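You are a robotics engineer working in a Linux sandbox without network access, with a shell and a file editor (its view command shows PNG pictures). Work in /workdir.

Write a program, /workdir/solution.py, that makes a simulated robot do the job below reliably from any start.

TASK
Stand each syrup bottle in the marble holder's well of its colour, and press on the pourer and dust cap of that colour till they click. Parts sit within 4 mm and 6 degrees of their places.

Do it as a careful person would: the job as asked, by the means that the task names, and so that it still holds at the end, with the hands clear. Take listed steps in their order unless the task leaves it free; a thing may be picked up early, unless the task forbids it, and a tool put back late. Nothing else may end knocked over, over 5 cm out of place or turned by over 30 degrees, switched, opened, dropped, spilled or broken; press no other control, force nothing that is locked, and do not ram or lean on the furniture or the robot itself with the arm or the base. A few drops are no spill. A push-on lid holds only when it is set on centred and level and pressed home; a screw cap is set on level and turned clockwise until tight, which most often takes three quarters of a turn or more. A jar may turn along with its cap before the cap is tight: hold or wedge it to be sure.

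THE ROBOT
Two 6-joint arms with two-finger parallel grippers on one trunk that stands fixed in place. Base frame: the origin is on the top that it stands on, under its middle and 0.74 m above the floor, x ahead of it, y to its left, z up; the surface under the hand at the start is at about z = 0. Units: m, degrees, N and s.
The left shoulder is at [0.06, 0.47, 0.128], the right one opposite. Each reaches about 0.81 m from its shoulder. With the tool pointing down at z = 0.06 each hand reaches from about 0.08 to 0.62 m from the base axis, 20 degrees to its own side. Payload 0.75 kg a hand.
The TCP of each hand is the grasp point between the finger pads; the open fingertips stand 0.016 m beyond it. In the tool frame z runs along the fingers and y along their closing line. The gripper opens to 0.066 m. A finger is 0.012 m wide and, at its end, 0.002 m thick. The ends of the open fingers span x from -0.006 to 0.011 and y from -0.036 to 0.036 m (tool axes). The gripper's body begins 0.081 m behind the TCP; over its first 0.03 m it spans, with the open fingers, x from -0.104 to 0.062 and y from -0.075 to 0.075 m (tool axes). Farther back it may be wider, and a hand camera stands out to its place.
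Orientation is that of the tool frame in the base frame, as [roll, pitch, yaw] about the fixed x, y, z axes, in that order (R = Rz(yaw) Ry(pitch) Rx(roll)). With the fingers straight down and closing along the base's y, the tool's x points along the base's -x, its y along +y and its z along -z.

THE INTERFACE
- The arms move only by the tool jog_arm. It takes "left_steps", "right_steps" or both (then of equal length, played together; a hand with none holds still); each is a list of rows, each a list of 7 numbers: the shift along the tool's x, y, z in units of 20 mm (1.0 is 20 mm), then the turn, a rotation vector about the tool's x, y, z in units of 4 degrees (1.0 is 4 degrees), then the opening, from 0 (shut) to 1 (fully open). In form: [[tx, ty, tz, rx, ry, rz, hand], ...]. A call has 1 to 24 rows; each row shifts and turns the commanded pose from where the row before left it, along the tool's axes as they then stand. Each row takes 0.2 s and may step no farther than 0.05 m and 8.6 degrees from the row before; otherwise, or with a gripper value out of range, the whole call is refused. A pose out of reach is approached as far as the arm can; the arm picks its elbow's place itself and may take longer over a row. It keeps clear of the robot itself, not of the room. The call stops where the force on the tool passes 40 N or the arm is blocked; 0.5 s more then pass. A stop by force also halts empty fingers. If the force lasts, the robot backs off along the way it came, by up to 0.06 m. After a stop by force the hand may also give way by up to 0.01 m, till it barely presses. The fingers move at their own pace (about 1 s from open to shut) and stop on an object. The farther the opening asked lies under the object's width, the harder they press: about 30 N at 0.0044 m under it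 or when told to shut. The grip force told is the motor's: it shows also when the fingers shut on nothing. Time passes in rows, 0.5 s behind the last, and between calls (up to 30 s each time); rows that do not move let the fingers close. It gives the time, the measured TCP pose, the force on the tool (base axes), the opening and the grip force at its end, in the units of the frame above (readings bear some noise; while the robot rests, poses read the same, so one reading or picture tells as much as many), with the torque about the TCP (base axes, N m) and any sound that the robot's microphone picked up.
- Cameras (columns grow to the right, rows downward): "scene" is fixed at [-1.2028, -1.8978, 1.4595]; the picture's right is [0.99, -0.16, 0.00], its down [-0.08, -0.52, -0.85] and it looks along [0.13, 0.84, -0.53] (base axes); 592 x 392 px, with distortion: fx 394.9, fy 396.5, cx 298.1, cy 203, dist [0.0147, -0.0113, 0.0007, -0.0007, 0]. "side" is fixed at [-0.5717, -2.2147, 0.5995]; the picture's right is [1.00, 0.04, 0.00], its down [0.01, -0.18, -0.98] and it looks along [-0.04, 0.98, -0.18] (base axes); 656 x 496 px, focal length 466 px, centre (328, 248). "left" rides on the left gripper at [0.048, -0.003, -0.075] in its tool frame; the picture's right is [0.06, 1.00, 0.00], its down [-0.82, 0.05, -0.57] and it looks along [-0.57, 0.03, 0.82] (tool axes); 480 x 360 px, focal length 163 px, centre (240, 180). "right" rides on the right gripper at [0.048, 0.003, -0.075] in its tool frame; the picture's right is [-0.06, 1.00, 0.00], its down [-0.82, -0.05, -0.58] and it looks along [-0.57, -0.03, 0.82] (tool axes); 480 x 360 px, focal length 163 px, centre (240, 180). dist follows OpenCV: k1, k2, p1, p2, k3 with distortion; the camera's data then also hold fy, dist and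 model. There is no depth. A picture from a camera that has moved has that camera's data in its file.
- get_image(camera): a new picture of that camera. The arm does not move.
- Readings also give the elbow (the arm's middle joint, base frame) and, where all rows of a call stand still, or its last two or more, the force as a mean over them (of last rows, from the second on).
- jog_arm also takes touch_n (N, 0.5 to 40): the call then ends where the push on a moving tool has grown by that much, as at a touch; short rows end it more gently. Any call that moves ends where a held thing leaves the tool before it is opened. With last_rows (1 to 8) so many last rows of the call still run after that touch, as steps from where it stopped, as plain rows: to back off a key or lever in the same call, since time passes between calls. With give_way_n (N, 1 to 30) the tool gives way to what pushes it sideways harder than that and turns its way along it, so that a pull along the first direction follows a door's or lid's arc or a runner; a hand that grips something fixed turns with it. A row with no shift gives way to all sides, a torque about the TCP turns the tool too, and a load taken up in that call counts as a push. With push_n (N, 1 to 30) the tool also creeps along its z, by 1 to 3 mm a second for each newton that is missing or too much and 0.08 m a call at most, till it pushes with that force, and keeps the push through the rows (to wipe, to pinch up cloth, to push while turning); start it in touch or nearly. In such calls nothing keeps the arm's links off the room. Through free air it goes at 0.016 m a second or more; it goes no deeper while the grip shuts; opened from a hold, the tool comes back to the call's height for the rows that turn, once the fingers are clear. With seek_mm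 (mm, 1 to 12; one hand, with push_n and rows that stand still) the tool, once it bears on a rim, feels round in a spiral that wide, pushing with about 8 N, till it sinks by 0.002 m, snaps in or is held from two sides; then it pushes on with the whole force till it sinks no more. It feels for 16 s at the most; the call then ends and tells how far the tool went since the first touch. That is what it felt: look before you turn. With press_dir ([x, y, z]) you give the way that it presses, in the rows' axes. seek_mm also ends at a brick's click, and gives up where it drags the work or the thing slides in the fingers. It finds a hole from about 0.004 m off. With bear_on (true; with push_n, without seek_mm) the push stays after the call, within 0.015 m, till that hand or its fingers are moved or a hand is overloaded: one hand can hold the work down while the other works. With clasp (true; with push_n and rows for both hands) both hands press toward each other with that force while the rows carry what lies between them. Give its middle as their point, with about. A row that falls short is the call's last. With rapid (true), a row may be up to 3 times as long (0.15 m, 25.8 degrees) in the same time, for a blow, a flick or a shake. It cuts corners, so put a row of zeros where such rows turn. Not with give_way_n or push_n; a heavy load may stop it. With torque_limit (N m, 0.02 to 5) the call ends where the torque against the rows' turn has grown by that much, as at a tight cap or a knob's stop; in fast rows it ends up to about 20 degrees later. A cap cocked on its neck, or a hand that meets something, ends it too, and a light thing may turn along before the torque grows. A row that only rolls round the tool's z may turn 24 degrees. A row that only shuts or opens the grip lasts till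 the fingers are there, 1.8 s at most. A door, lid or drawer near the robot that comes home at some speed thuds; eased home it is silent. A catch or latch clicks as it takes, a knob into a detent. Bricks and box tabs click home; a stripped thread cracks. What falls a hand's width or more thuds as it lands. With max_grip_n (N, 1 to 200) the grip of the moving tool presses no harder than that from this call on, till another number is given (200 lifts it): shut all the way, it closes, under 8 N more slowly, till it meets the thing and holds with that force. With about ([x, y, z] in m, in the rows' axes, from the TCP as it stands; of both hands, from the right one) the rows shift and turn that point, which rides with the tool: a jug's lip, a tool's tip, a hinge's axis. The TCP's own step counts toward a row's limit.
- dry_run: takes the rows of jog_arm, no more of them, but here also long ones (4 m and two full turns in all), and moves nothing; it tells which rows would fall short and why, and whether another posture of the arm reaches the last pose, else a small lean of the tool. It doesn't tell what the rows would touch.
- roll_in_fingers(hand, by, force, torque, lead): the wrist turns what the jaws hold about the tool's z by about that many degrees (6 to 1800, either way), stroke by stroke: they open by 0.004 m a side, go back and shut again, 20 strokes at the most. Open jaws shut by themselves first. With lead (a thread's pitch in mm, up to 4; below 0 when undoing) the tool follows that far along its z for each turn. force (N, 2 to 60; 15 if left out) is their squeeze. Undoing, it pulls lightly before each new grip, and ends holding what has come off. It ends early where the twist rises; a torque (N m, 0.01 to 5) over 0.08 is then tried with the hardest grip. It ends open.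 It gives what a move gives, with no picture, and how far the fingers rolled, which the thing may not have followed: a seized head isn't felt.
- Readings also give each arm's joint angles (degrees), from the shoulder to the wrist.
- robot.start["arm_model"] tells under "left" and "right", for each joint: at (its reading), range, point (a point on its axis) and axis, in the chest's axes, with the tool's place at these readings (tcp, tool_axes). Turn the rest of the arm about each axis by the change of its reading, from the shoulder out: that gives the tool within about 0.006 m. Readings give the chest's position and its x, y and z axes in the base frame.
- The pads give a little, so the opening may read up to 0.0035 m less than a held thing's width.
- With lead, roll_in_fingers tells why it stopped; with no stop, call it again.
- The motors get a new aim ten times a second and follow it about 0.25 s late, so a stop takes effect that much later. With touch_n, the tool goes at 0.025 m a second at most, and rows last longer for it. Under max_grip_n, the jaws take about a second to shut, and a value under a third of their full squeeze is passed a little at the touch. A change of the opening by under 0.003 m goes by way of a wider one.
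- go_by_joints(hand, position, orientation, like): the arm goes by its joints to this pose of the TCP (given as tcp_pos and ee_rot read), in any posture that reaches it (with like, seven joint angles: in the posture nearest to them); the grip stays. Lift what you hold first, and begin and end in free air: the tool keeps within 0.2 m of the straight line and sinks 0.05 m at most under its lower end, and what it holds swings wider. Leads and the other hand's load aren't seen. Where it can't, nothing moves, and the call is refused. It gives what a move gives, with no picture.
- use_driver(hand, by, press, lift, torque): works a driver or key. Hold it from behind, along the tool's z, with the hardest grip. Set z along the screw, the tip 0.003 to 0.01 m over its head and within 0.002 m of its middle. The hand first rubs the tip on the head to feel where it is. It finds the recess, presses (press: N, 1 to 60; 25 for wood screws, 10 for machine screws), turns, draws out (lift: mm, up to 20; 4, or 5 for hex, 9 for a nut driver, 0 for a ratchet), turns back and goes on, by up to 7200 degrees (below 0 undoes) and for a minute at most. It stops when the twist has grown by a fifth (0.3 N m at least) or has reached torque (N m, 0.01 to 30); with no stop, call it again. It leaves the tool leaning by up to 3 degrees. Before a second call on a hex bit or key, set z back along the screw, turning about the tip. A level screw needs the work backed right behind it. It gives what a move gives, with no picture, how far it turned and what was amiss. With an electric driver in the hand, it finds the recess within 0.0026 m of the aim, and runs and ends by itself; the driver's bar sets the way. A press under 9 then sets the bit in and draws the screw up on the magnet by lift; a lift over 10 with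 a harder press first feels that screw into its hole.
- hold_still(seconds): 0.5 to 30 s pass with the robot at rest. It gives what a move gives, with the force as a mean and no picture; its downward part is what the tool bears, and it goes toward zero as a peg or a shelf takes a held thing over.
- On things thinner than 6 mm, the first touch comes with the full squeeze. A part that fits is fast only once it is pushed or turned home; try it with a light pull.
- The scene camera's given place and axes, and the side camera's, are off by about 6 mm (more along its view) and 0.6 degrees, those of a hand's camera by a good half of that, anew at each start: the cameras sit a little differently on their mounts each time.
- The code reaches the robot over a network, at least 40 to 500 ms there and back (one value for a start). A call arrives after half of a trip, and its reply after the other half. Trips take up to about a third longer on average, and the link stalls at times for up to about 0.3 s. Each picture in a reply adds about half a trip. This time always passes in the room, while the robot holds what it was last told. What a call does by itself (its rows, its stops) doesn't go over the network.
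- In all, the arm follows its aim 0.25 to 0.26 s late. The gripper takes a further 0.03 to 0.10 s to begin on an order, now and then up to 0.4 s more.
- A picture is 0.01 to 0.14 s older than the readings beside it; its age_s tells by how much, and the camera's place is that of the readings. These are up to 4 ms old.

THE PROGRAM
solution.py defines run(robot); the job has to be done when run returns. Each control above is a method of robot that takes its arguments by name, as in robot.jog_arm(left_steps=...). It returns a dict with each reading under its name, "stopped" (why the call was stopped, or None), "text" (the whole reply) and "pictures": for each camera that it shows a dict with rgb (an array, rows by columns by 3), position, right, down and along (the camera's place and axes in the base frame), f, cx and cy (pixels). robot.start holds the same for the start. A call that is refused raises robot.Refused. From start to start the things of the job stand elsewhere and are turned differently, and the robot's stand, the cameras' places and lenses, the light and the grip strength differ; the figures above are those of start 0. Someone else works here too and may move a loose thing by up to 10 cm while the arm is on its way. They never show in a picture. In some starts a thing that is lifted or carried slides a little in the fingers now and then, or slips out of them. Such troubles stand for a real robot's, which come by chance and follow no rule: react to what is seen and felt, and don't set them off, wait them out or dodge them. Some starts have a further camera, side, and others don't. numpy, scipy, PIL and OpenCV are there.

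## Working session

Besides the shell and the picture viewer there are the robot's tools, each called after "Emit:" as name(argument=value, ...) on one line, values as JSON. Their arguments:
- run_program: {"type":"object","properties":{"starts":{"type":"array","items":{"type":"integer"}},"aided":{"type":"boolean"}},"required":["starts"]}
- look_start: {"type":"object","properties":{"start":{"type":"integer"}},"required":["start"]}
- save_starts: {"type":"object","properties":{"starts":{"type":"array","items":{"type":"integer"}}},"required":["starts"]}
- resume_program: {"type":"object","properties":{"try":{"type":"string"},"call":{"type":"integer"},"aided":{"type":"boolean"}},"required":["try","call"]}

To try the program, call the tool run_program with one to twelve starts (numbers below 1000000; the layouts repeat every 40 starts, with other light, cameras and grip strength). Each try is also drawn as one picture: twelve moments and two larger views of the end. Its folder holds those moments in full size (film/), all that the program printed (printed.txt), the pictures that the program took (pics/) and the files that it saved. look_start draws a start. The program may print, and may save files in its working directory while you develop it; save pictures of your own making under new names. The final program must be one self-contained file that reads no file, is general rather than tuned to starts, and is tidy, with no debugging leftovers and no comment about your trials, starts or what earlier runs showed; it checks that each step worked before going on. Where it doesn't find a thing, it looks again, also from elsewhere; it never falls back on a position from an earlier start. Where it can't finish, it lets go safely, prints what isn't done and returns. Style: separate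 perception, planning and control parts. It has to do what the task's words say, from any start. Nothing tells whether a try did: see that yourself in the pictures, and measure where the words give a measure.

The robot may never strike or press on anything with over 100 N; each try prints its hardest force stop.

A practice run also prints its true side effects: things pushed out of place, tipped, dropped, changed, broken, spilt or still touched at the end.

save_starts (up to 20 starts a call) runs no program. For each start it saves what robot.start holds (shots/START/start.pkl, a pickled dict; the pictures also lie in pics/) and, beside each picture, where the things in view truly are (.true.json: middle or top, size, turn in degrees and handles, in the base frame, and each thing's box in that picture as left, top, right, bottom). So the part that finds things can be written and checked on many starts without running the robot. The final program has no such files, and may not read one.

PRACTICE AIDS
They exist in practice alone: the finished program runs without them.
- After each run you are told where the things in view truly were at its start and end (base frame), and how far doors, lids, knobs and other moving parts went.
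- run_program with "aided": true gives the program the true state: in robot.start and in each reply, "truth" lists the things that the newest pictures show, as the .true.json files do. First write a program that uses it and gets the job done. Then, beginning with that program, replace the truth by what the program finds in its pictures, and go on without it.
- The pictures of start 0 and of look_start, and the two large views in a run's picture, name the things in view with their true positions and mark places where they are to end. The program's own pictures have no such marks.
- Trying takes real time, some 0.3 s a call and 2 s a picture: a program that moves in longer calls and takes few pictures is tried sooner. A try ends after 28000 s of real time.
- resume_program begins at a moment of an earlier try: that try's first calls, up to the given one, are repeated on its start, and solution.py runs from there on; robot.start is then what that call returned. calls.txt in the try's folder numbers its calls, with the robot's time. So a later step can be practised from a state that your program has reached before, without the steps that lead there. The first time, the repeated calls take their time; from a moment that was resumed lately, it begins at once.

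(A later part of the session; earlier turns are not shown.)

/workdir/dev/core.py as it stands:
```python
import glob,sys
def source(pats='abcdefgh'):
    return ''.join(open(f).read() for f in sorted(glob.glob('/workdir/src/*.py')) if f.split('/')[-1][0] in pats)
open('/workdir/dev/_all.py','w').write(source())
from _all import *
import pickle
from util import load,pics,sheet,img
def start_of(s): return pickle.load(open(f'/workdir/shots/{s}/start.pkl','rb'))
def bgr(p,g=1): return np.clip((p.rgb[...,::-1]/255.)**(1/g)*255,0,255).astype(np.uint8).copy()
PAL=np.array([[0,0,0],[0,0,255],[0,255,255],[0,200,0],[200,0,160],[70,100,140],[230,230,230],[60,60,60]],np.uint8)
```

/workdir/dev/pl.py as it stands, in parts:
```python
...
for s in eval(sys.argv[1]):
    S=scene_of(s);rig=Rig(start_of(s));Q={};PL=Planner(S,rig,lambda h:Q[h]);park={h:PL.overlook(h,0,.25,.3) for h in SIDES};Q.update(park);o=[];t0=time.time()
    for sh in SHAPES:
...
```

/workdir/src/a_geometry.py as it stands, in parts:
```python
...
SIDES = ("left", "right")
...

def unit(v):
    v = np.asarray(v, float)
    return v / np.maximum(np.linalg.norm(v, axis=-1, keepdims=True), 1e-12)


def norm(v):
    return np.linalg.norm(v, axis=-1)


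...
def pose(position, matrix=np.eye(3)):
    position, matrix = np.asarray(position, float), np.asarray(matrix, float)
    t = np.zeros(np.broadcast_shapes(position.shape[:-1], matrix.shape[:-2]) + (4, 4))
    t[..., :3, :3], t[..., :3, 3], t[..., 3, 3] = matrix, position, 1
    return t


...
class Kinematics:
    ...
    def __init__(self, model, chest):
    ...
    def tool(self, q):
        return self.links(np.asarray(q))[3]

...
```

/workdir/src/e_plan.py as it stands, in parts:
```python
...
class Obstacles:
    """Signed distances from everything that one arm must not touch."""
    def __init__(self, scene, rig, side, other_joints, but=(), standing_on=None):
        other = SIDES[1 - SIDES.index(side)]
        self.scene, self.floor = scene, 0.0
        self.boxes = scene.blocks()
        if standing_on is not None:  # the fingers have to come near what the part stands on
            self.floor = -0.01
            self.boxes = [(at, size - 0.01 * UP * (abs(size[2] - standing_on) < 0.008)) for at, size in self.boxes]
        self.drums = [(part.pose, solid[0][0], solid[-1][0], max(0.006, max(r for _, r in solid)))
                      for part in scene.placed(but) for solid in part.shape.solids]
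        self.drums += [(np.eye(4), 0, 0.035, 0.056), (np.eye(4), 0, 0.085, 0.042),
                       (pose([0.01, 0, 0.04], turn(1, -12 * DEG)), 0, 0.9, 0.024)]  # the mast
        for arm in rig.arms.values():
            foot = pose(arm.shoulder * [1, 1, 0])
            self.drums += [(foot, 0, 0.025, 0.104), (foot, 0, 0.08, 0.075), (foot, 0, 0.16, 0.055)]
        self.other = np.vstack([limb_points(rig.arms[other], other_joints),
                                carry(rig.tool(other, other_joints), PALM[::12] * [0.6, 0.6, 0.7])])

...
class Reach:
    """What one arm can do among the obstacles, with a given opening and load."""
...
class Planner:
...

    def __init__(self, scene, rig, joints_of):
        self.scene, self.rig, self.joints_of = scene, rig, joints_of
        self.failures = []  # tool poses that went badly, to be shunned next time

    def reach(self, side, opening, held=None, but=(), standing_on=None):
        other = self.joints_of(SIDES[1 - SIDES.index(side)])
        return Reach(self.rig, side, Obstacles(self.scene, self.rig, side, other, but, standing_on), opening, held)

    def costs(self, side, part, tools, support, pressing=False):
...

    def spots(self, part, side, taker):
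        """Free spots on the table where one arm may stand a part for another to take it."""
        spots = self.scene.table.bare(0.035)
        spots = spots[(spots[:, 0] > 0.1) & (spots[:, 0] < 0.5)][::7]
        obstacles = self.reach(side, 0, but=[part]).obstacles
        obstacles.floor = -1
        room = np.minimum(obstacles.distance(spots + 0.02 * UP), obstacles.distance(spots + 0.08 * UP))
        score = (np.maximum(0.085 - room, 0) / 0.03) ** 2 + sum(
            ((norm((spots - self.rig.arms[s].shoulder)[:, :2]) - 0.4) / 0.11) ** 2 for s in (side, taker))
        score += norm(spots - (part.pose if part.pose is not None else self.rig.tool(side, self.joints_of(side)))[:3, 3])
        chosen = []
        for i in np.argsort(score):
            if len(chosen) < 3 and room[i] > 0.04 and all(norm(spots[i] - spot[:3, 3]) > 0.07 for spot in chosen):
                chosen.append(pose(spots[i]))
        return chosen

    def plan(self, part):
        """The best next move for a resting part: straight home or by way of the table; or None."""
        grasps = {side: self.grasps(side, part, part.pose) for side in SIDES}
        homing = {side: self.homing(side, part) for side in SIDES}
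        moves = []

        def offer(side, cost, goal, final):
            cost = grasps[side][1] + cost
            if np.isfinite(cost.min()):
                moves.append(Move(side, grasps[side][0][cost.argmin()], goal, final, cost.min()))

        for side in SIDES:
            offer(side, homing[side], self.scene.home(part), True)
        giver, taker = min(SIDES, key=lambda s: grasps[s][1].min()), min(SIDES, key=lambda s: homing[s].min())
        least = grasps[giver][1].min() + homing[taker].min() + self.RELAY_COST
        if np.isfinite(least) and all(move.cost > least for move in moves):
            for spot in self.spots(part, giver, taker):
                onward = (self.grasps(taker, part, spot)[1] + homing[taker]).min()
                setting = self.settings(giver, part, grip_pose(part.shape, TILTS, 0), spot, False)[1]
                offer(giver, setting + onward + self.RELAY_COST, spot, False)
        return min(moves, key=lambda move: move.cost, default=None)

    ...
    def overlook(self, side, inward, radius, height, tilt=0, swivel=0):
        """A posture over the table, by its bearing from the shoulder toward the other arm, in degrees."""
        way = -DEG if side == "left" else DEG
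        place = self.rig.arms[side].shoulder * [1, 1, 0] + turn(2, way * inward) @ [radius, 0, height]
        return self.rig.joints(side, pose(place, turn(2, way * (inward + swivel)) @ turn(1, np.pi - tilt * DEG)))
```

```bash
cd /workdir && cat dev/ex2lib.py dev/ex3lib.py dev/e7.py dev/sv.py dev/det.py dev/util.py dev/sh.py dev/ovl.py dev/e5.py dev/e6.py
```

```text
import pickle
START='/workdir/shots/3/start.pkl'
class Ex:
    def __init__(s,robot):
        s.robot=robot; s.log=[]; s.rig=Rig(robot.start if robot.start['t']==0 else pickle.load(open(START,'rb'))); s.q={}; s.cmd={}; s.grip={h:1 for h in SIDES}
        s.truth={t['name']:t for t in robot.start.get('truth',[])}
        s.rec('start',robot.start); s.cmd=dict(s.q)
    def rec(s,tag,r,**kw):
        if 't' in r:
            s.last=r
            for h in SIDES: s.q[h]=s.rig.arms[h].joints(pose(r[h+'_tcp_pos'],Rotation.from_euler('xyz',r[h+'_ee_rot'],degrees=True).as_matrix()))
        d=dict(r); d['tag']=tag; d['cmd']=dict(s.cmd); d['q']=dict(s.q); d.update(kw); s.log.append(d)
    def save(s): pickle.dump(s.log,open('log.pkl','wb'))
    def sync(s,h,q):
        t=s.rig.arms[h].tool(q)
        r=s.robot.go_by_joints(hand=h,position=t[:3,3].tolist(),orientation=Rotation.from_matrix(t[:3,:3]).as_euler('xyz',degrees=True).tolist())
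        s.cmd[h]=q; s.rec('sync',r,hand=h)
    def play(s,h,qs,tag='play',**kw):
        T=s.rig.arms[h].tool(np.array([s.cmd[h]]+list(qs)));rows=[]
        for a,b in zip(T,T[1:]):
            d=inverse(a)@b; rows.append([*map(float,d[:3,3]/.02),*map(float,rotation_vector(d[:3,:3])/DEG/4),float(s.grip[h])])
        for i in range(0,len(rows),24): r=s.robot.jog_arm(**{h+'_steps':rows[i:i+24]},**kw)
        prev=s.cmd[h]; s.cmd[h]=qs[-1]; s.rec(tag,r,hand=h,path=np.array([prev]+list(qs)))
        if r['stopped']: print('stopped',tag,r['stopped'])
        return r
    def goq(s,h,q,step=.035,ang=7.5,tag='go',**kw):
        assert s.rig.arms[h].slack(q)>0,q/DEG
        L=s.cmd[h]+np.linspace(0,1,41)[:,None]*(q-s.cmd[h]);T=s.rig.arms[h].tool(L)
        d=np.array([difference(b,a) for a,b in zip(T,T[1:])]);n=int(np.ceil(40*max(norm(d[:,:3]).max()/step,norm(d[:,3:]).max()/DEG/ang,1e-6)))
        return s.play(h,s.cmd[h]+np.linspace(0,1,n+1)[1:,None]*(q-s.cmd[h]),tag,**kw)
    def go(s,h,T,**kw): return s.goq(h,s.rig.joints(h,T),**kw)
    def line(s,h,T,step=.02,tag='line',**kw):
        a=s.rig.tool(h,s.cmd[h]);d=difference(T,a);n=max(1,int(np.ceil(max(norm(d[:3])/step,norm(d[3:])/DEG/7))))
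        return s.play(h,[s.rig.joints(h,nudged(a,d*(i+1)/n)) for i in range(n)],tag,**kw)
    def hand(s,h,g,**kw):
        s.grip[h]=g; r=s.robot.jog_arm(**{h+'_steps':[[0,0,0,0,0,0,g]]},**kw); s.rec('grip',r,hand=h); return r
    def pic(s,h,tag='pic'):
        r=s.robot.get_image(camera=h); s.rec(tag,r,hand=h,state={k:v for k,v in s.last.items() if k not in('pictures','text','truth')})
        s.truth.update({t['name']:t for t in r.get('truth',[])})
        return s.rig.picture(h,r['pictures'][h],s.last[h+'_grip_width'])
    def radial(s,h,p): d=np.array(p)-s.rig.arms[h].shoulder; return np.arctan2(d[1],d[0])
def tool_at(p,heading,tilt=0): return pose(p,turn(2,heading)@turn(1,np.pi-tilt))

class Ex3(Ex):
    def __init__(s,robot):
        super().__init__(robot)
        for h in SIDES: s.rig.errors[h][:]=RIG3[h]
        s.rig.holders=[np.array(HOLD3)]
        s.off=np.r_[HOLD3[0]-.289,HOLD3[1]-.063,0]
    def rec(s,tag,r,**kw):
        super().rec(tag,r,**kw); s.truth.update({t['name']:t for t in r.get('truth',[])})
    def at(s,h): return s.rig.tool(h,s.q[h])
    def where(s,name): return np.array(s.truth[name]['centre'])+s.off
    def say(s,tag,h,*names):
        r=s.last;T=s.at(h);c=s.rig.tool(h,s.cmd[h])
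        print(tag,'tcp',(T[:3,3]*1000).round(1),'cmd-',((c-T)[:3,3]*1000).round(1),'F',r[h+'_wrist_force'],'w',r[h+'_grip_width'],r[h+'_finger_force'],*[((s.where(n)*1000).round().astype(int).tolist(),s.truth[n]['tilt']) for n in names],{k:v for k,v in r.items() if 'sound' in k or 'hear' in k} or '')
    def settle(s,h,T,n=3,up=.012):
        """Come down on T, correcting the command by the error; returns the bias"""
        q=s.rig.joints(h,T);qa=s.rig.joints(h,shifted(T,[0,0,up]));bias=np.zeros(6)
        back=qa-q;back[0]=.7*DEG
        for i in range(n):
            s.play(h,[q+bias+back]*2+[q+bias+back*k for k in(.6,.3,.1,0)],tag='settle')
            e=q-s.q[h];
            if norm(s.at(h)[:2,3]-T[:2,3])<.0005 and abs(s.at(h)[2,3]-T[2,3])<.002:break
            bias=bias+e
        s.bias=bias;print('  settled',i,((s.at(h)-T)[:3,3]*1000).round(1))
    def bline(s,h,T,step=.01,tag='bline',**kw):
        a=s.rig.tool(h,s.cmd[h]-s.bias);d=difference(T,a);n=max(1,int(np.ceil(max(norm(d[:3])/step,norm(d[3:])/DEG/7))))
        return s.play(h,[s.rig.joints(h,nudged(a,d*(i+1)/n))+s.bias for i in range(n)],tag,**kw)
    def pick(s,h,name,z,tilt,deep,yaw=0):
        c=s.where(name);c[2]=z;a=s.radial(h,c)+yaw;R=tool_at(c,a,tilt);T=shifted(R,R[:3,:3]@[-.003,0,-deep])
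        s.go(h,shifted(T,[0,0,.15]));s.line(h,shifted(T,[0,0,.06]));s.pic(h,name)
        s.settle(h,shifted(T,[0,0,.035]));s.bline(h,T);s.say('at',h,name)
        s.hand(h,0);s.say('shut',h,name);s.pic(h,'held')
        s.line(h,shifted(T,[0,0,.16]));s.pic(h,'held');s.say('up',h,name)
        return inverse(s.at(h))@np.r_[s.where(name),1]
    def over(s,h,p,tilt,held,yaw=0):
        R=tool_at(p,s.radial(h,p)+yaw,tilt);return shifted(R,-R[:3,:3]@held[:3])
SURVEY=((5,.36,.28,0,0),(-30,.22,.28,-5,0),(40,.22,.28,-5,0),(105,.2,.28,-5,0),(70,.38,.28,0,20),(52,.47,.26,10,-25),(28,.44,.27,5,10))
def run(robot):
    x=Ex(robot);rng=np.random.default_rng(0);rig=x.rig
    def sp(h,b,r,z,t,y):
        w=-1 if h=='left' else 1;a=w*b*DEG
        return tool_at(rig.arms[h].shoulder*[1,1,0]+[r*np.cos(a),r*np.sin(a),z],a+w*y*DEG,t*DEG)
    try:
        for h in SIDES: x.sync(h,rig.joints(h,sp(h,*SURVEY[0])))
        P=[]
        for h in SIDES:
            for v in SURVEY: x.go(h,sp(h,*v));P.append(x.pic(h,'survey'))
            x.go(h,sp(h,0,.25,.3,0,0))
        for p in P:
            f=sight_holder(p)
            if f:
                if not rig.holders: rig.place_holder(f.pose)
                rig.add(p,f)
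        print(len(rig.sightings),'sightings');rig.solve()
        for h in SIDES:
            C=[]
            for i in range(1500):
                R=tool_at([0,0,0],x.radial(h,rig.holder[:3,3])+rng.uniform(-70,70)*DEG,rng.uniform(-10,40)*DEG)
                cam=R@rig.mount(h);ray=cam[:3,:3]@[rng.uniform(-.4,.4),rng.uniform(-.75,-.4),1];z=rng.uniform(.2,.27)
                T=shifted(R,rig.holder[:3,3]+[0,0,.042]-cam[:3,3]-ray*(z+cam[2,3]-.042)/-ray[2])
                q=rig.joints(h,T)
                if rig.arms[h].slack(q)>5*DEG and T[0,3]<.42 and np.hypot(*T[:2,3])>.21 and T[0,3]>.08 and np.hypot(*rig.arms[h].links(q)[1][:2])>.21:C.append(q)
            C=np.array(C);done=[p.joints for p in P if p.side==h][-3:]
            for i in range(6 if len(C) else 0):
                q=C[norm(C[:,None]-np.array(done)).min(1).argmax()];done.append(q);x.goq(h,q);x.pic(h,'cal')
            x.go(h,sp(h,0,.25,.3,0,0))
    finally: x.save()
from core import *
def survey(s,run='012'):
    L=load(f'{run}_start{s}/'[:-1]) if 0 else pickle.load(open(f'/workdir/runs/{run}_start{s}/log.pkl','rb'))
    rig=Rig(L[0]);T={}
    for d in L[::-1]: T.update({t['name']:t for t in d.get('truth',[])})
    D=pics(L);P=[rig.picture(d['hand'],d['pictures'][d['hand']],d['state'][d['hand']+'_grip_width']) for d in D]
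    for h in SIDES:
        Q=[p for p in P if p.side==h][:7];c=Picture(dict(rgb=np.percentile([p.rgb for p in Q],85,axis=0).astype(np.uint8),f=Q[0].focal,cx=240,cy=180),h,Q[0].joints,.066,rig)
        f=sight_fingers(c)
        if f:rig.add(c,f,False)
        else:print('no fingers',h)
    rig.solve();n={h:0 for h in SIDES}
    for p in P:
        f=sight_holder(p)
        if f:
            if not rig.holders: rig.place_holder(f.pose)
            rig.add(p,f);n[p.side]+=1
    rig.solve()
    print(s,n,len(T),np.array([norm(rig.misfit(x)) for x in rig.sightings]).round(1).max(),(rig.holder[:2,3]-T['marble bottle holder']['centre'][:2])*1000)
    return rig,P,T
if __name__=='__main__':
    A={s:survey(s) for s in(7,28,6,19,4,14)};pickle.dump(A,open('sv.pkl','wb'))
    P=A[28][1];sheet([x for i in(0,3,4,6,7,11) for x in(bgr(P[i],1.2),PAL[P[i].classes])],4,scale=.8)
from core import *
from sv import survey
import time,sys
NAME=dict(red='blood orange',yellow='lemon',green='mint',purple='blackcurrant')
def tname(p):return NAME[p.colour]+' syrup bottle' if p.shape is BOTTLE else str(p)
if __name__=='__main__':
  A={}
  for s in (7,28,6,19,4,14):
    rig,P,T=A[s]=survey(s);off=np.r_[rig.holder[:2,3]-T['marble bottle holder']['centre'][:2],0]
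    S=Scene();S.holder=rig.holder;t0=time.time();S.map_table(P);t1=time.time();S.find(S.parts,P);t2=time.time()
    o='  %.1fs %.1fs '%(t1-t0,t2-t1)
    for at,n in((S.stand,'pourer stand'),(S.leaflet,'syrup leaflet')):
        o+=' none' if at is None else ' %s %.0f'%(((at[:2,3]-off[:2]-T[n]['centre'][:2])*1000).round(),wrap(2*(np.arctan2(at[1,0],at[0,0])-T[n]['yaw']*DEG))/2/DEG)
    print(o)
    print('  ',*['%s%s:%s'%(p.colour[0],p.shape.name[0],'none' if p.pose is None else ','.join('%d'%v for v in((carry(p.pose,UP*p.shape.height/2)-off-T[tname(p)]['centre'])*1000).round())+('L' if lean(p.pose)>.5 else '')) for p in S.parts])
  pickle.dump(A,open('sv.pkl','wb'))
import pickle,numpy as np,cv2,glob
def load(run):
    return pickle.load(open(glob.glob(f'/workdir/runs/{run}*/log.pkl')[0],'rb'))
def pics(L): return [d for d in L if d.get('pictures') and d['tag']!='start']
def img(d): return cv2.cvtColor(list(d['pictures'].values())[0]['rgb'],cv2.COLOR_RGB2BGR)
def sheet(ims,cols,path='/workdir/dev/v.png',scale=1):
    ims=[cv2.resize(i,None,fx=scale,fy=scale,interpolation=cv2.INTER_CUBIC if scale>1 else cv2.INTER_AREA) if scale!=1 else i for i in ims]
    h=max(i.shape[0] for i in ims);w=max(i.shape[1] for i in ims)
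    ims=[cv2.copyMakeBorder(i,0,h-i.shape[0],0,w-i.shape[1],0) for i in ims]
    while len(ims)%cols: ims.append(np.zeros_like(ims[0]))
    cv2.imwrite(path,np.vstack([np.hstack(ims[i:i+cols]) for i in range(0,len(ims),cols)]))
from scipy.spatial.transform import Rotation as Rot
np.set_printoptions(precision=2,suppress=True,linewidth=160)
def camof(d):
    c=list(d['pictures'].values())[0]
    U,_,V=np.linalg.svd(np.array([c['right'],c['down'],c['along']]).T)
    return np.array(c['position']),U@V,c['f']
def proj(cam,X):
    p,R,f=cam; Y=(np.asarray(X)-p)@R
    return np.stack([Y[...,0]/Y[...,2]*f+239.5,Y[...,1]/Y[...,2]*f+179.5],-1)
import sys
from core import *
L=load(sys.argv[1]);P=pics(L);idx=eval(sys.argv[2]) if len(sys.argv)>2 else range(len(P))
out=[]
for i in idx:
    d=P[i];a=np.clip((img(d)/255.)**(1/1.3)*255,0,255).astype(np.uint8)[20:300,100:380].copy();cv2.putText(a,f"{i} {d['tag'][:14]}",(3,14),0,.5,(255,255,255));out.append(a)
sheet(out,4,scale=1.3)
from core import *
def overlay(view,part,at,size=150,zoom=2.4,label=''):
    p,cam,hid=view;rel=inverse(cam)@at;o=outline_of(part)(inverse(rel)[:3,3]);seen=carry(rel,o.points);px=p.pixels(seen)
    c=p.pixels(carry(rel,UP*part.shape.height*.55));h=size/2
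    M=np.array([[zoom,0,-(c[0]-h*.75)*zoom],[0,zoom,-(c[1]-h)*zoom]]);a=cv2.warpAffine(bgr(p,1.5),M,(int(size*zoom*.75),int(size*zoom)),flags=cv2.INTER_CUBIC)
    vis=p.sample(cv2.dilate(hid,np.ones((5,5))),px,1)==0
    pl=np.cross(seen,o.tangent@rel[:3,:3].T);pl*=np.sign((pl*(o.outward@rel[:3,:3].T)).sum(1))[:,None];n=unit(pl[:,:2])
    m,ok=find_edges(p,px,n,o.channel,1.5)
    for q,v,k,e in zip(px@M[:,:2].T+M[:,2],vis,ok,m):
        if v:cv2.circle(a,tuple((q*16).astype(int)),14,(0,255,255) if k and abs(e)<.7 else (255,0,255),-1,cv2.LINE_AA,4)
    cv2.putText(a,label,(3,14),0,.45,(255,255,255));g=vis&ok
    return a,o.where(g),(m*seen[:,2]/p.focal*1000)[g]
def run(robot):
    x=Ex3(robot)
    try:
        for h in SIDES: x.sync(h,x.rig.joints(h,tool_at([.33,.4 if h=='left' else -.4,.3],0)))
        h='right';tilt=35*DEG
        for col,b in(('yellow','lemon syrup bottle'),):
          for name,z,top,half,dzs in((col+' pourer',.023,.139,.031,(0,-.006,-.012,-.018,-.024,-.03,-.036)),(col+' dust cap',.042,.186,.0135,(0,-.008,-.016,-.024,-.03,-.036,-.042))):
            x.pic(h)
            held=x.pick(h,name,z,tilt,.009);print('held',held[:3]*1000)
            w=x.where(b);w[2]=top+half
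            x.go(h,x.over(h,w+[0,0,.05],tilt,held));x.pic(h,'carried')
            x.settle(h,x.over(h,w+[0,0,.008],tilt,held));x.pic(h,'over');x.say('settled',h,name,b)
            for dz in dzs:
                r=x.bline(h,x.over(h,w+[0,0,dz],tilt,held),step=.003);x.say(dz,h,name,b)
                extra=[l for l in r['text'].split('\n') if not l.startswith(('left','right','chest','t:'))]
                if extra:print([l[:150] for l in extra])
            x.pic(h,'in');x.bline(h,x.over(h,w+[0,0,dz+.012],tilt,held));x.hand(h,.7);x.say('open',h,name,b);x.line(h,shifted(x.at(h),[0,0,.07]));x.hand(h,1);x.pic(h,'seated');x.say('left',h,name,b)
            x.go(h,tool_at([.3,-.25,.25],0))
    finally: x.save()
def run(robot):
    x=Ex3(robot);h='right';x.grip[h]=0;x.bias=np.zeros(6)
    N=('yellow dust cap','lemon syrup bottle')
    try:
        d=x.at(h)[:3,:3].T@-UP
        for i in range(8):
            r=robot.jog_arm(right_steps=[[*(d*.003/.02),0,0,0,0]]*2);x.rec('push',r);x.say(i,h,*N);print(r['stopped'] or '',end='')
            if r.get('heard') or r['stopped']:break
        x.pic(h)
    finally: x.save()
```

View /workdir/start0/pics/000_scene.png

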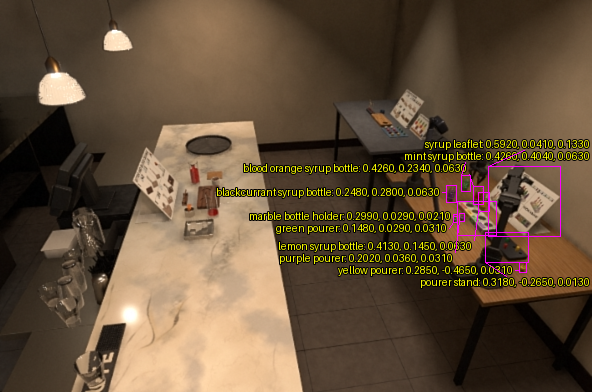

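View /workdir/start0/pics/000_left.png

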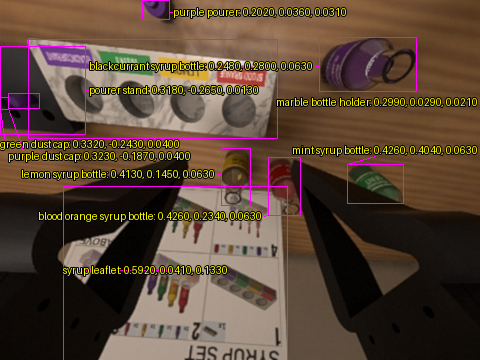

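View /workdir/dev/maps0.png

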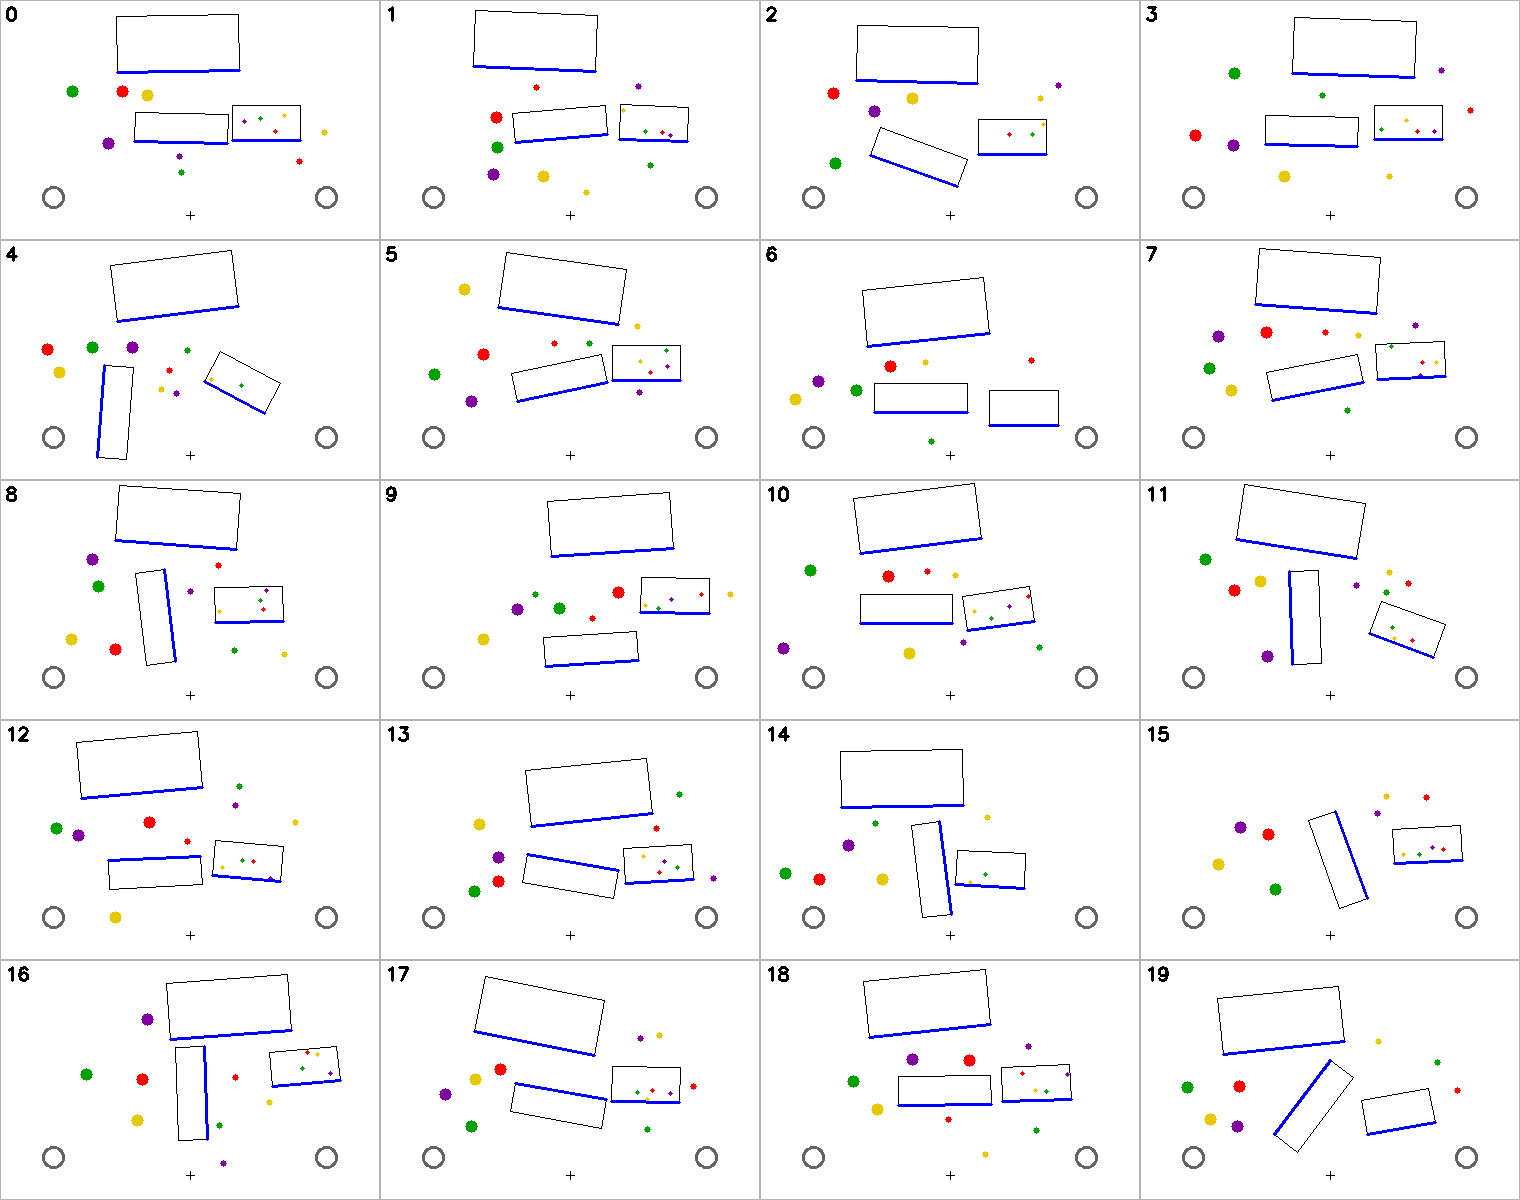

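```bash
cd /workdir/dev && cat layouts.py; ls ../runs ../runs/012_start7; time python pl.py "range(0,8)"
```

```text
import json,glob,pickle,numpy as np
import cv2
def truth(s):
    T={}
    for f in glob.glob(f'shots/{s}/pics/*.true.json'):
        for t in json.load(open(f))['things']: T[t['name']]=t
    return T
if __name__=='__main__':
  for s in range(40):
    T=truth(s); d=pickle.load(open(f'shots/{s}/start.pkl','rb'))
    print('==',s,d['left_tcp_pos'],d['right_tcp_pos'],list(d['pictures']), d['pictures']['left']['f'],d['pictures']['right']['f'])
    if s<6:
      for n,t in T.items(): print('  ',n,t['centre'],t['size'],t['yaw'],t['tilt'])
    else: print('  ',sorted(T))
../runs:
002_start1
004_start0
005_start0
006_start0
006_start29
006_start3
007_start3
008_start3
009_start3
010_start3
011_start3
012_start14
012_start19
012_start28
012_start4
012_start6
012_start7

../runs/012_start7:
calls.txt
film
film.png
log.pkl
pics
printed.txt
solution.py
0 19s L10:1 L10:1 L10:1 L26:2 | L18:1 L26:3 R10:8> R26:3 R42:11 | R10:1 R18:1 R26:3 R42:6 |
1 12s L10:0 L10:1 L18:1 L26:2D | L10:1 R10:1 R18:2 R26:3 | R10:1 R18:1 R34:4 R42:6 |
2 11s L10:0 L10:1 L10:1 L10:1 | R10:9> R10:1 R34:6 | R26:2 R34:4 R58:13 |
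3 20s L10:0 L10:0 L10:1 L18:1 | L10:1 L34:3 R10:1 R0:8> R50:13 | R10:1 R18:2 R34:4 R50:9 |
4 24s L10:0 L10:0 L10:0 L10:0 | L10:0 L10:0 L10:0 L10:1 | L10:1 L34:6 R0:8> R58:10 R0:10> FAIL red dust cap |
5 14s L10:0 L10:1 L10:1 L26:2 | L0:1 R10:1 R26:2 R18:2 | R10:1 R18:1 R26:2 R42:6 |
6 51s L10:0 L10:0 L10:1 L0:1 | L0:1 L10:3 L10:3 R10:9> R0:9> R0:9> R0:9> R0:9> R0:9> R0:9> R0:9> R0:9> R0:9> R0:9> R0:9> R0:9> R0:9> R0:9> R0:9> R0:9> R0:9> | R10:1 |
7 14s L0:0 L10:1 L10:1 L18:1 | L10:1 L10:1 R10:9> R26:3 R_58:11 | R10:1 R18:1 R34:4 R42:6 |
real	2m45.803s
user	5m4.225s
sys	0m15.988s
```

```bash
cd /workdir && df -h . | tail -1; nproc; ls runs/012_start7/pics | head -8; cat runs/012_start7/pics/$(ls runs/012_start7/pics | grep json | sed -n 6p) | head -c 900; echo; head -5 runs/012_start7/calls.txt | cut -c1-200
python - <<'E'
import re
p='/workdir/src/e_plan.py';s=open(p).read()
s=s.replace('''    def __init__(self, scene, rig, joints_of):
        self.scene, self.rig, self.joints_of = scene, rig, joints_of
        self.failures = []  # tool poses that went badly, to be shunned next time

    def reach(self, side, opening, held=None, but=(), standing_on=None):
        other = self.joints_of(SIDES[1 - SIDES.index(side)])
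        return Reach(self.rig, side, Obstacles(self.scene, self.rig, side, other, but, standing_on), opening, held)
''','''    def __init__(self, scene, rig):
        self.scene, self.rig = scene, rig
        self.rest = {side: self.overlook(side, 0, 0.25, 0.3) for side in SIDES}
        self.failures = []  # tool poses that went badly, to be shunned next time

    def reach(self, side, opening, held=None, but=(), standing_on=None):
        """What an arm can do while the other one rests."""
        obstacles = Obstacles(self.scene, self.rig, side, self.rest[other_side(side)], but, standing_on)
        return Reach(self.rig, side, obstacles, opening, held)
''')
s=s.replace("other = SIDES[1 - SIDES.index(side)]\n","other = other_side(side)\n")
s=s.replace("def spots(self, part, side, taker):","def spots(self, part, near, side, taker):")
s=s.replace("        score += norm(spots - (part.pose if part.pose is not None else self.rig.tool(side, self.joints_of(side)))[:3, 3])\n","        score += norm(spots - near)\n")
s=s.replace("self.spots(part, giver, taker)","self.spots(part, part.pose[:3, 3], giver, taker)")
open(p,'w').write(s)
p='/workdir/src/a_geometry.py';s=open(p).read()
s=s.replace('''def unit(v):''','''def other_side(side):
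    return SIDES[1 - SIDES.index(side)]


def unit(v):''')
open(p,'w').write(s)
p='/workdir/dev/pl.py';s=open(p).read()
s=s.replace("PL=Planner(S,rig,lambda h:Q[h])","PL=Planner(S,rig)")
open(p,'w').write(s)
E
cd dev; export OMP_NUM_THREADS=1 OPENBLAS_NUM_THREADS=1; (python pl.py "range(0,20)" > pl0.txt 2>&1 &) ; sleep 2; python pl.py "range(20,40)" > pl1.txt 2>&1; sleep 20; cat pl0.txt pl1.txt
```

```text
/dev/vda        252G  2.0G   80G   3% /
2
000_left.json
000_left.png
000_right.json
000_right.png
000_scene.json
000_scene.png
000_side.json
000_side.png
{"position": [0.2192, 0.5565, 0.3565], "right": [-0.5412, 0.8409, 0.0051], "down": [0.733, 0.4687, 0.4929], "along": [0.4121, 0.2705, -0.87], "f": 163.1, "cx": 240.0, "cy": 180.0, "age_s": 0.028}
1 1.8 s go_by_joints
2 3.4 s go_by_joints
3 4.2 s jog_arm
4 4.2 s get_image
5 6.5 s jog_arm
0 11s L10:1 L10:1 L10:1 L26:2 | R10:1 R0:1 R26:3 R10:8> L10:1 | R10:1 R18:1 R26:3 R42:6 |
1 7s L10:0 L10:1 L18:1 L26:2D | R10:1 L10:1 R18:2 L0:2 | R10:1 R18:1 R34:4 R42:6 |
2 8s L10:0 L10:1 L10:1 L10:1 | R10:1 R34:6 | R26:2 R34:4 R0:8> L10:1 |
3 15s L10:0 L10:0 L10:1 L18:1 | R10:1 L10:1 L34:3 R0:8> L10:1 | R10:1 R18:2 R34:4 R0:8> L0:1 |
4 17s L10:0 L10:0 L10:0 L10:0 | L10:0 L10:0 L10:0 L10:1 | L10:1 L34:6 R0:8> L0:1 R0:8> L0:1 |
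5 8s L10:0 L10:1 L10:1 L26:2 | R10:1 L0:1 R26:2 R18:2 | R10:1 R18:1 R26:2 R42:6 |
6 15s L10:0 L10:0 L10:1 L0:1 | L0:1 R10:3 L10:3 R0:8> L10:1 | R10:1 L26:2 R26:3 R34:4 |
7 16s L0:0 L10:1 L10:1 L18:1 | L10:1 L10:1 R26:3 R_58:11 | R10:1 R18:1 R34:4 R42:6 |
8 18s L10:0 L10:0 L10:1 L10:1 | L10:1 L18:2 R26:2 R34:4 | L18:1 R26:3 R42:5 R50:8 |
9 12s L10:1 R10:1 R18:1 L42:5 | R10:0 R18:2 R26:3 | R10:0 R10:0 R10:1 R18:1 |
10 19s L10:0 L10:0 L10:1 L10:1 | L10:1 L10:1 L18:2 R34:7 | L18:1 R26:2 L26:2 R0:8> L0:1 |
11 9s L10:0 L10:1 L10:1 L10:1 | R18:1 R18:2 R26:2 R34:4 | R26:2 R34:4 R34:5 |
12 34s L10:0 L10:0 L10:0 L10:1 | L10:1 R18:2 R34:6 R0:8> L0:1 | R10:1 L18:2 L42:5 R0:8> L0:1 |
13 17s L10:0 L0:1 L10:1 L26:2 | R10:1 R26:5 R_58:11 | R0:0 R10:1 R18:2 R34:4 |
14 19s L10:0 L0:0 L10:0 L10:1 | L10:1 R18:1 R34:4 R_58:12 | L10:1 R18:1 L18:2 R34:4 |
15 8s L10:1 L10:1 L10:1 L10:1 | R10:1 R0:1 R26:3 | R0:1 R10:1 R18:1 R26:2 |
16 11s L10:1 L10:1 L10:1 L18:2 | R10:1 R10:1 R18:1 R26:2 | R10:1 R18:1 R18:1 R26:2 |
17 12s L10:0 L0:0 L10:1 L18:1 | R0:1 R10:1 R18:3 R34:7 | R0:1 R10:1 R26:2 R42:5 |
20 8s L10:0 L10:1 L10:1 L18:2 | R18:1 R18:2 R26:2 FAIL red pourer | R18:1 R26:3 R26:3 R34:5 |
21 8s L10:0 L10:0 L10:1 R10:1 | R10:1 R10:1 R18:2 R34:7 | R0:0 R10:1 R26:2 R34:4 |
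22 16s L10:0 L10:1 L10:1 L0:1 | L10:1 R18:2 R34:7 R0:10> L10:1 | R26:2 L26:3 L34:3 R0:8> L0:1 |
23 16s L10:0 L10:0 L10:1 L18:1 | R10:1 L10:1 R26:4 R0:8> L10:1 | R10:1 R18:1 R34:4 R0:8> L0:1 |
24 7s R10:1 R18:1 R18:1 L34:3 | R10:0 R10:0 R10:1 R10:1 | R10:0 R10:0 R0:0 R10:0 |
25 5s L10:0 L10:0 L10:1 L26:2 | R10:1 R10:1 R18:1 R34:6 | R42:5 |
26 10s L10:0 L0:0 L10:1 L18:1 | R10:1 R10:1 R18:1 R10:2 | R18:1 R18:1 R18:1 R18:1 |
27 6s L10:0 L0:1 L10:1 L26:2 | R10:1 R18:1 L10:1 R26:3 | R18:1 R10:1 R34:4 |
28 9s L10:0 L10:0 L0:0 L10:1 | L10:1 R34:6 R42:7 R_58:10 | L18:1 L18:2 L26:4 L42:6 |
29 16s L10:1 L10:1 L18:1 L34:3 | R10:1 R0:1 R34:6 R_50:9 | R0:0 R10:1 R26:2 R34:4 |
30 12s L10:0 L10:0 L10:1 R26:2 | R10:1 L10:1 R10:1 L26:3 | R10:1 R18:1 R34:4 R42:7 |
31 11s L10:1 L10:1 L18:1 L26:2 | R10:1 R10:1 R10:1 FAIL green pourer | R10:1 R10:1 R10:1 R18:1 |
32 12s L10:0 L10:0 L10:0 L0:1 | L10:1 R18:1 L26:2 R34:5 | R18:1 R26:2 R34:4 R42:6 |
33 15s L10:0 L10:1 L10:1 L18:2 | L10:1 R10:1 L18:2 R34:7 | R18:1 R42:6 R0:8> L0:1 |
34 21s L10:0 L10:0 L10:1 L18:1 | L0:1 R10:1 L0:1 R26:3 | R18:1 R26:3 R42:6 R0:8> L0:1 |
35 11s L10:0 L10:0 L10:1 L0:1 | R10:1 R10:1 R26:3 L42:5 | R10:1 R18:1 R42:6 |
36 18s L10:0 L10:1 L10:1 L18:1 | R10:1 R18:1 R10:2 R26:3 | R10:0 R10:1 R18:1 R26:3 |
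37 10s R10:1 L26:3 R34:3 L34:3 | R10:0 R10:1 R0:1 R10:1 | R10:0 R0:0 R0:1 R10:1 |
38 13s L18:1 L18:1 L26:2 L26:2 | R10:0 R10:1 R10:1 R10:1 | R10:0 R0:0 R0:1 R18:2 |
39 18s L10:0 L10:1 L10:1 L26:2 | R10:1 L18:1 R18:1 | R10:1 R18:1 R34:4 R0:8> L0:1 |
```

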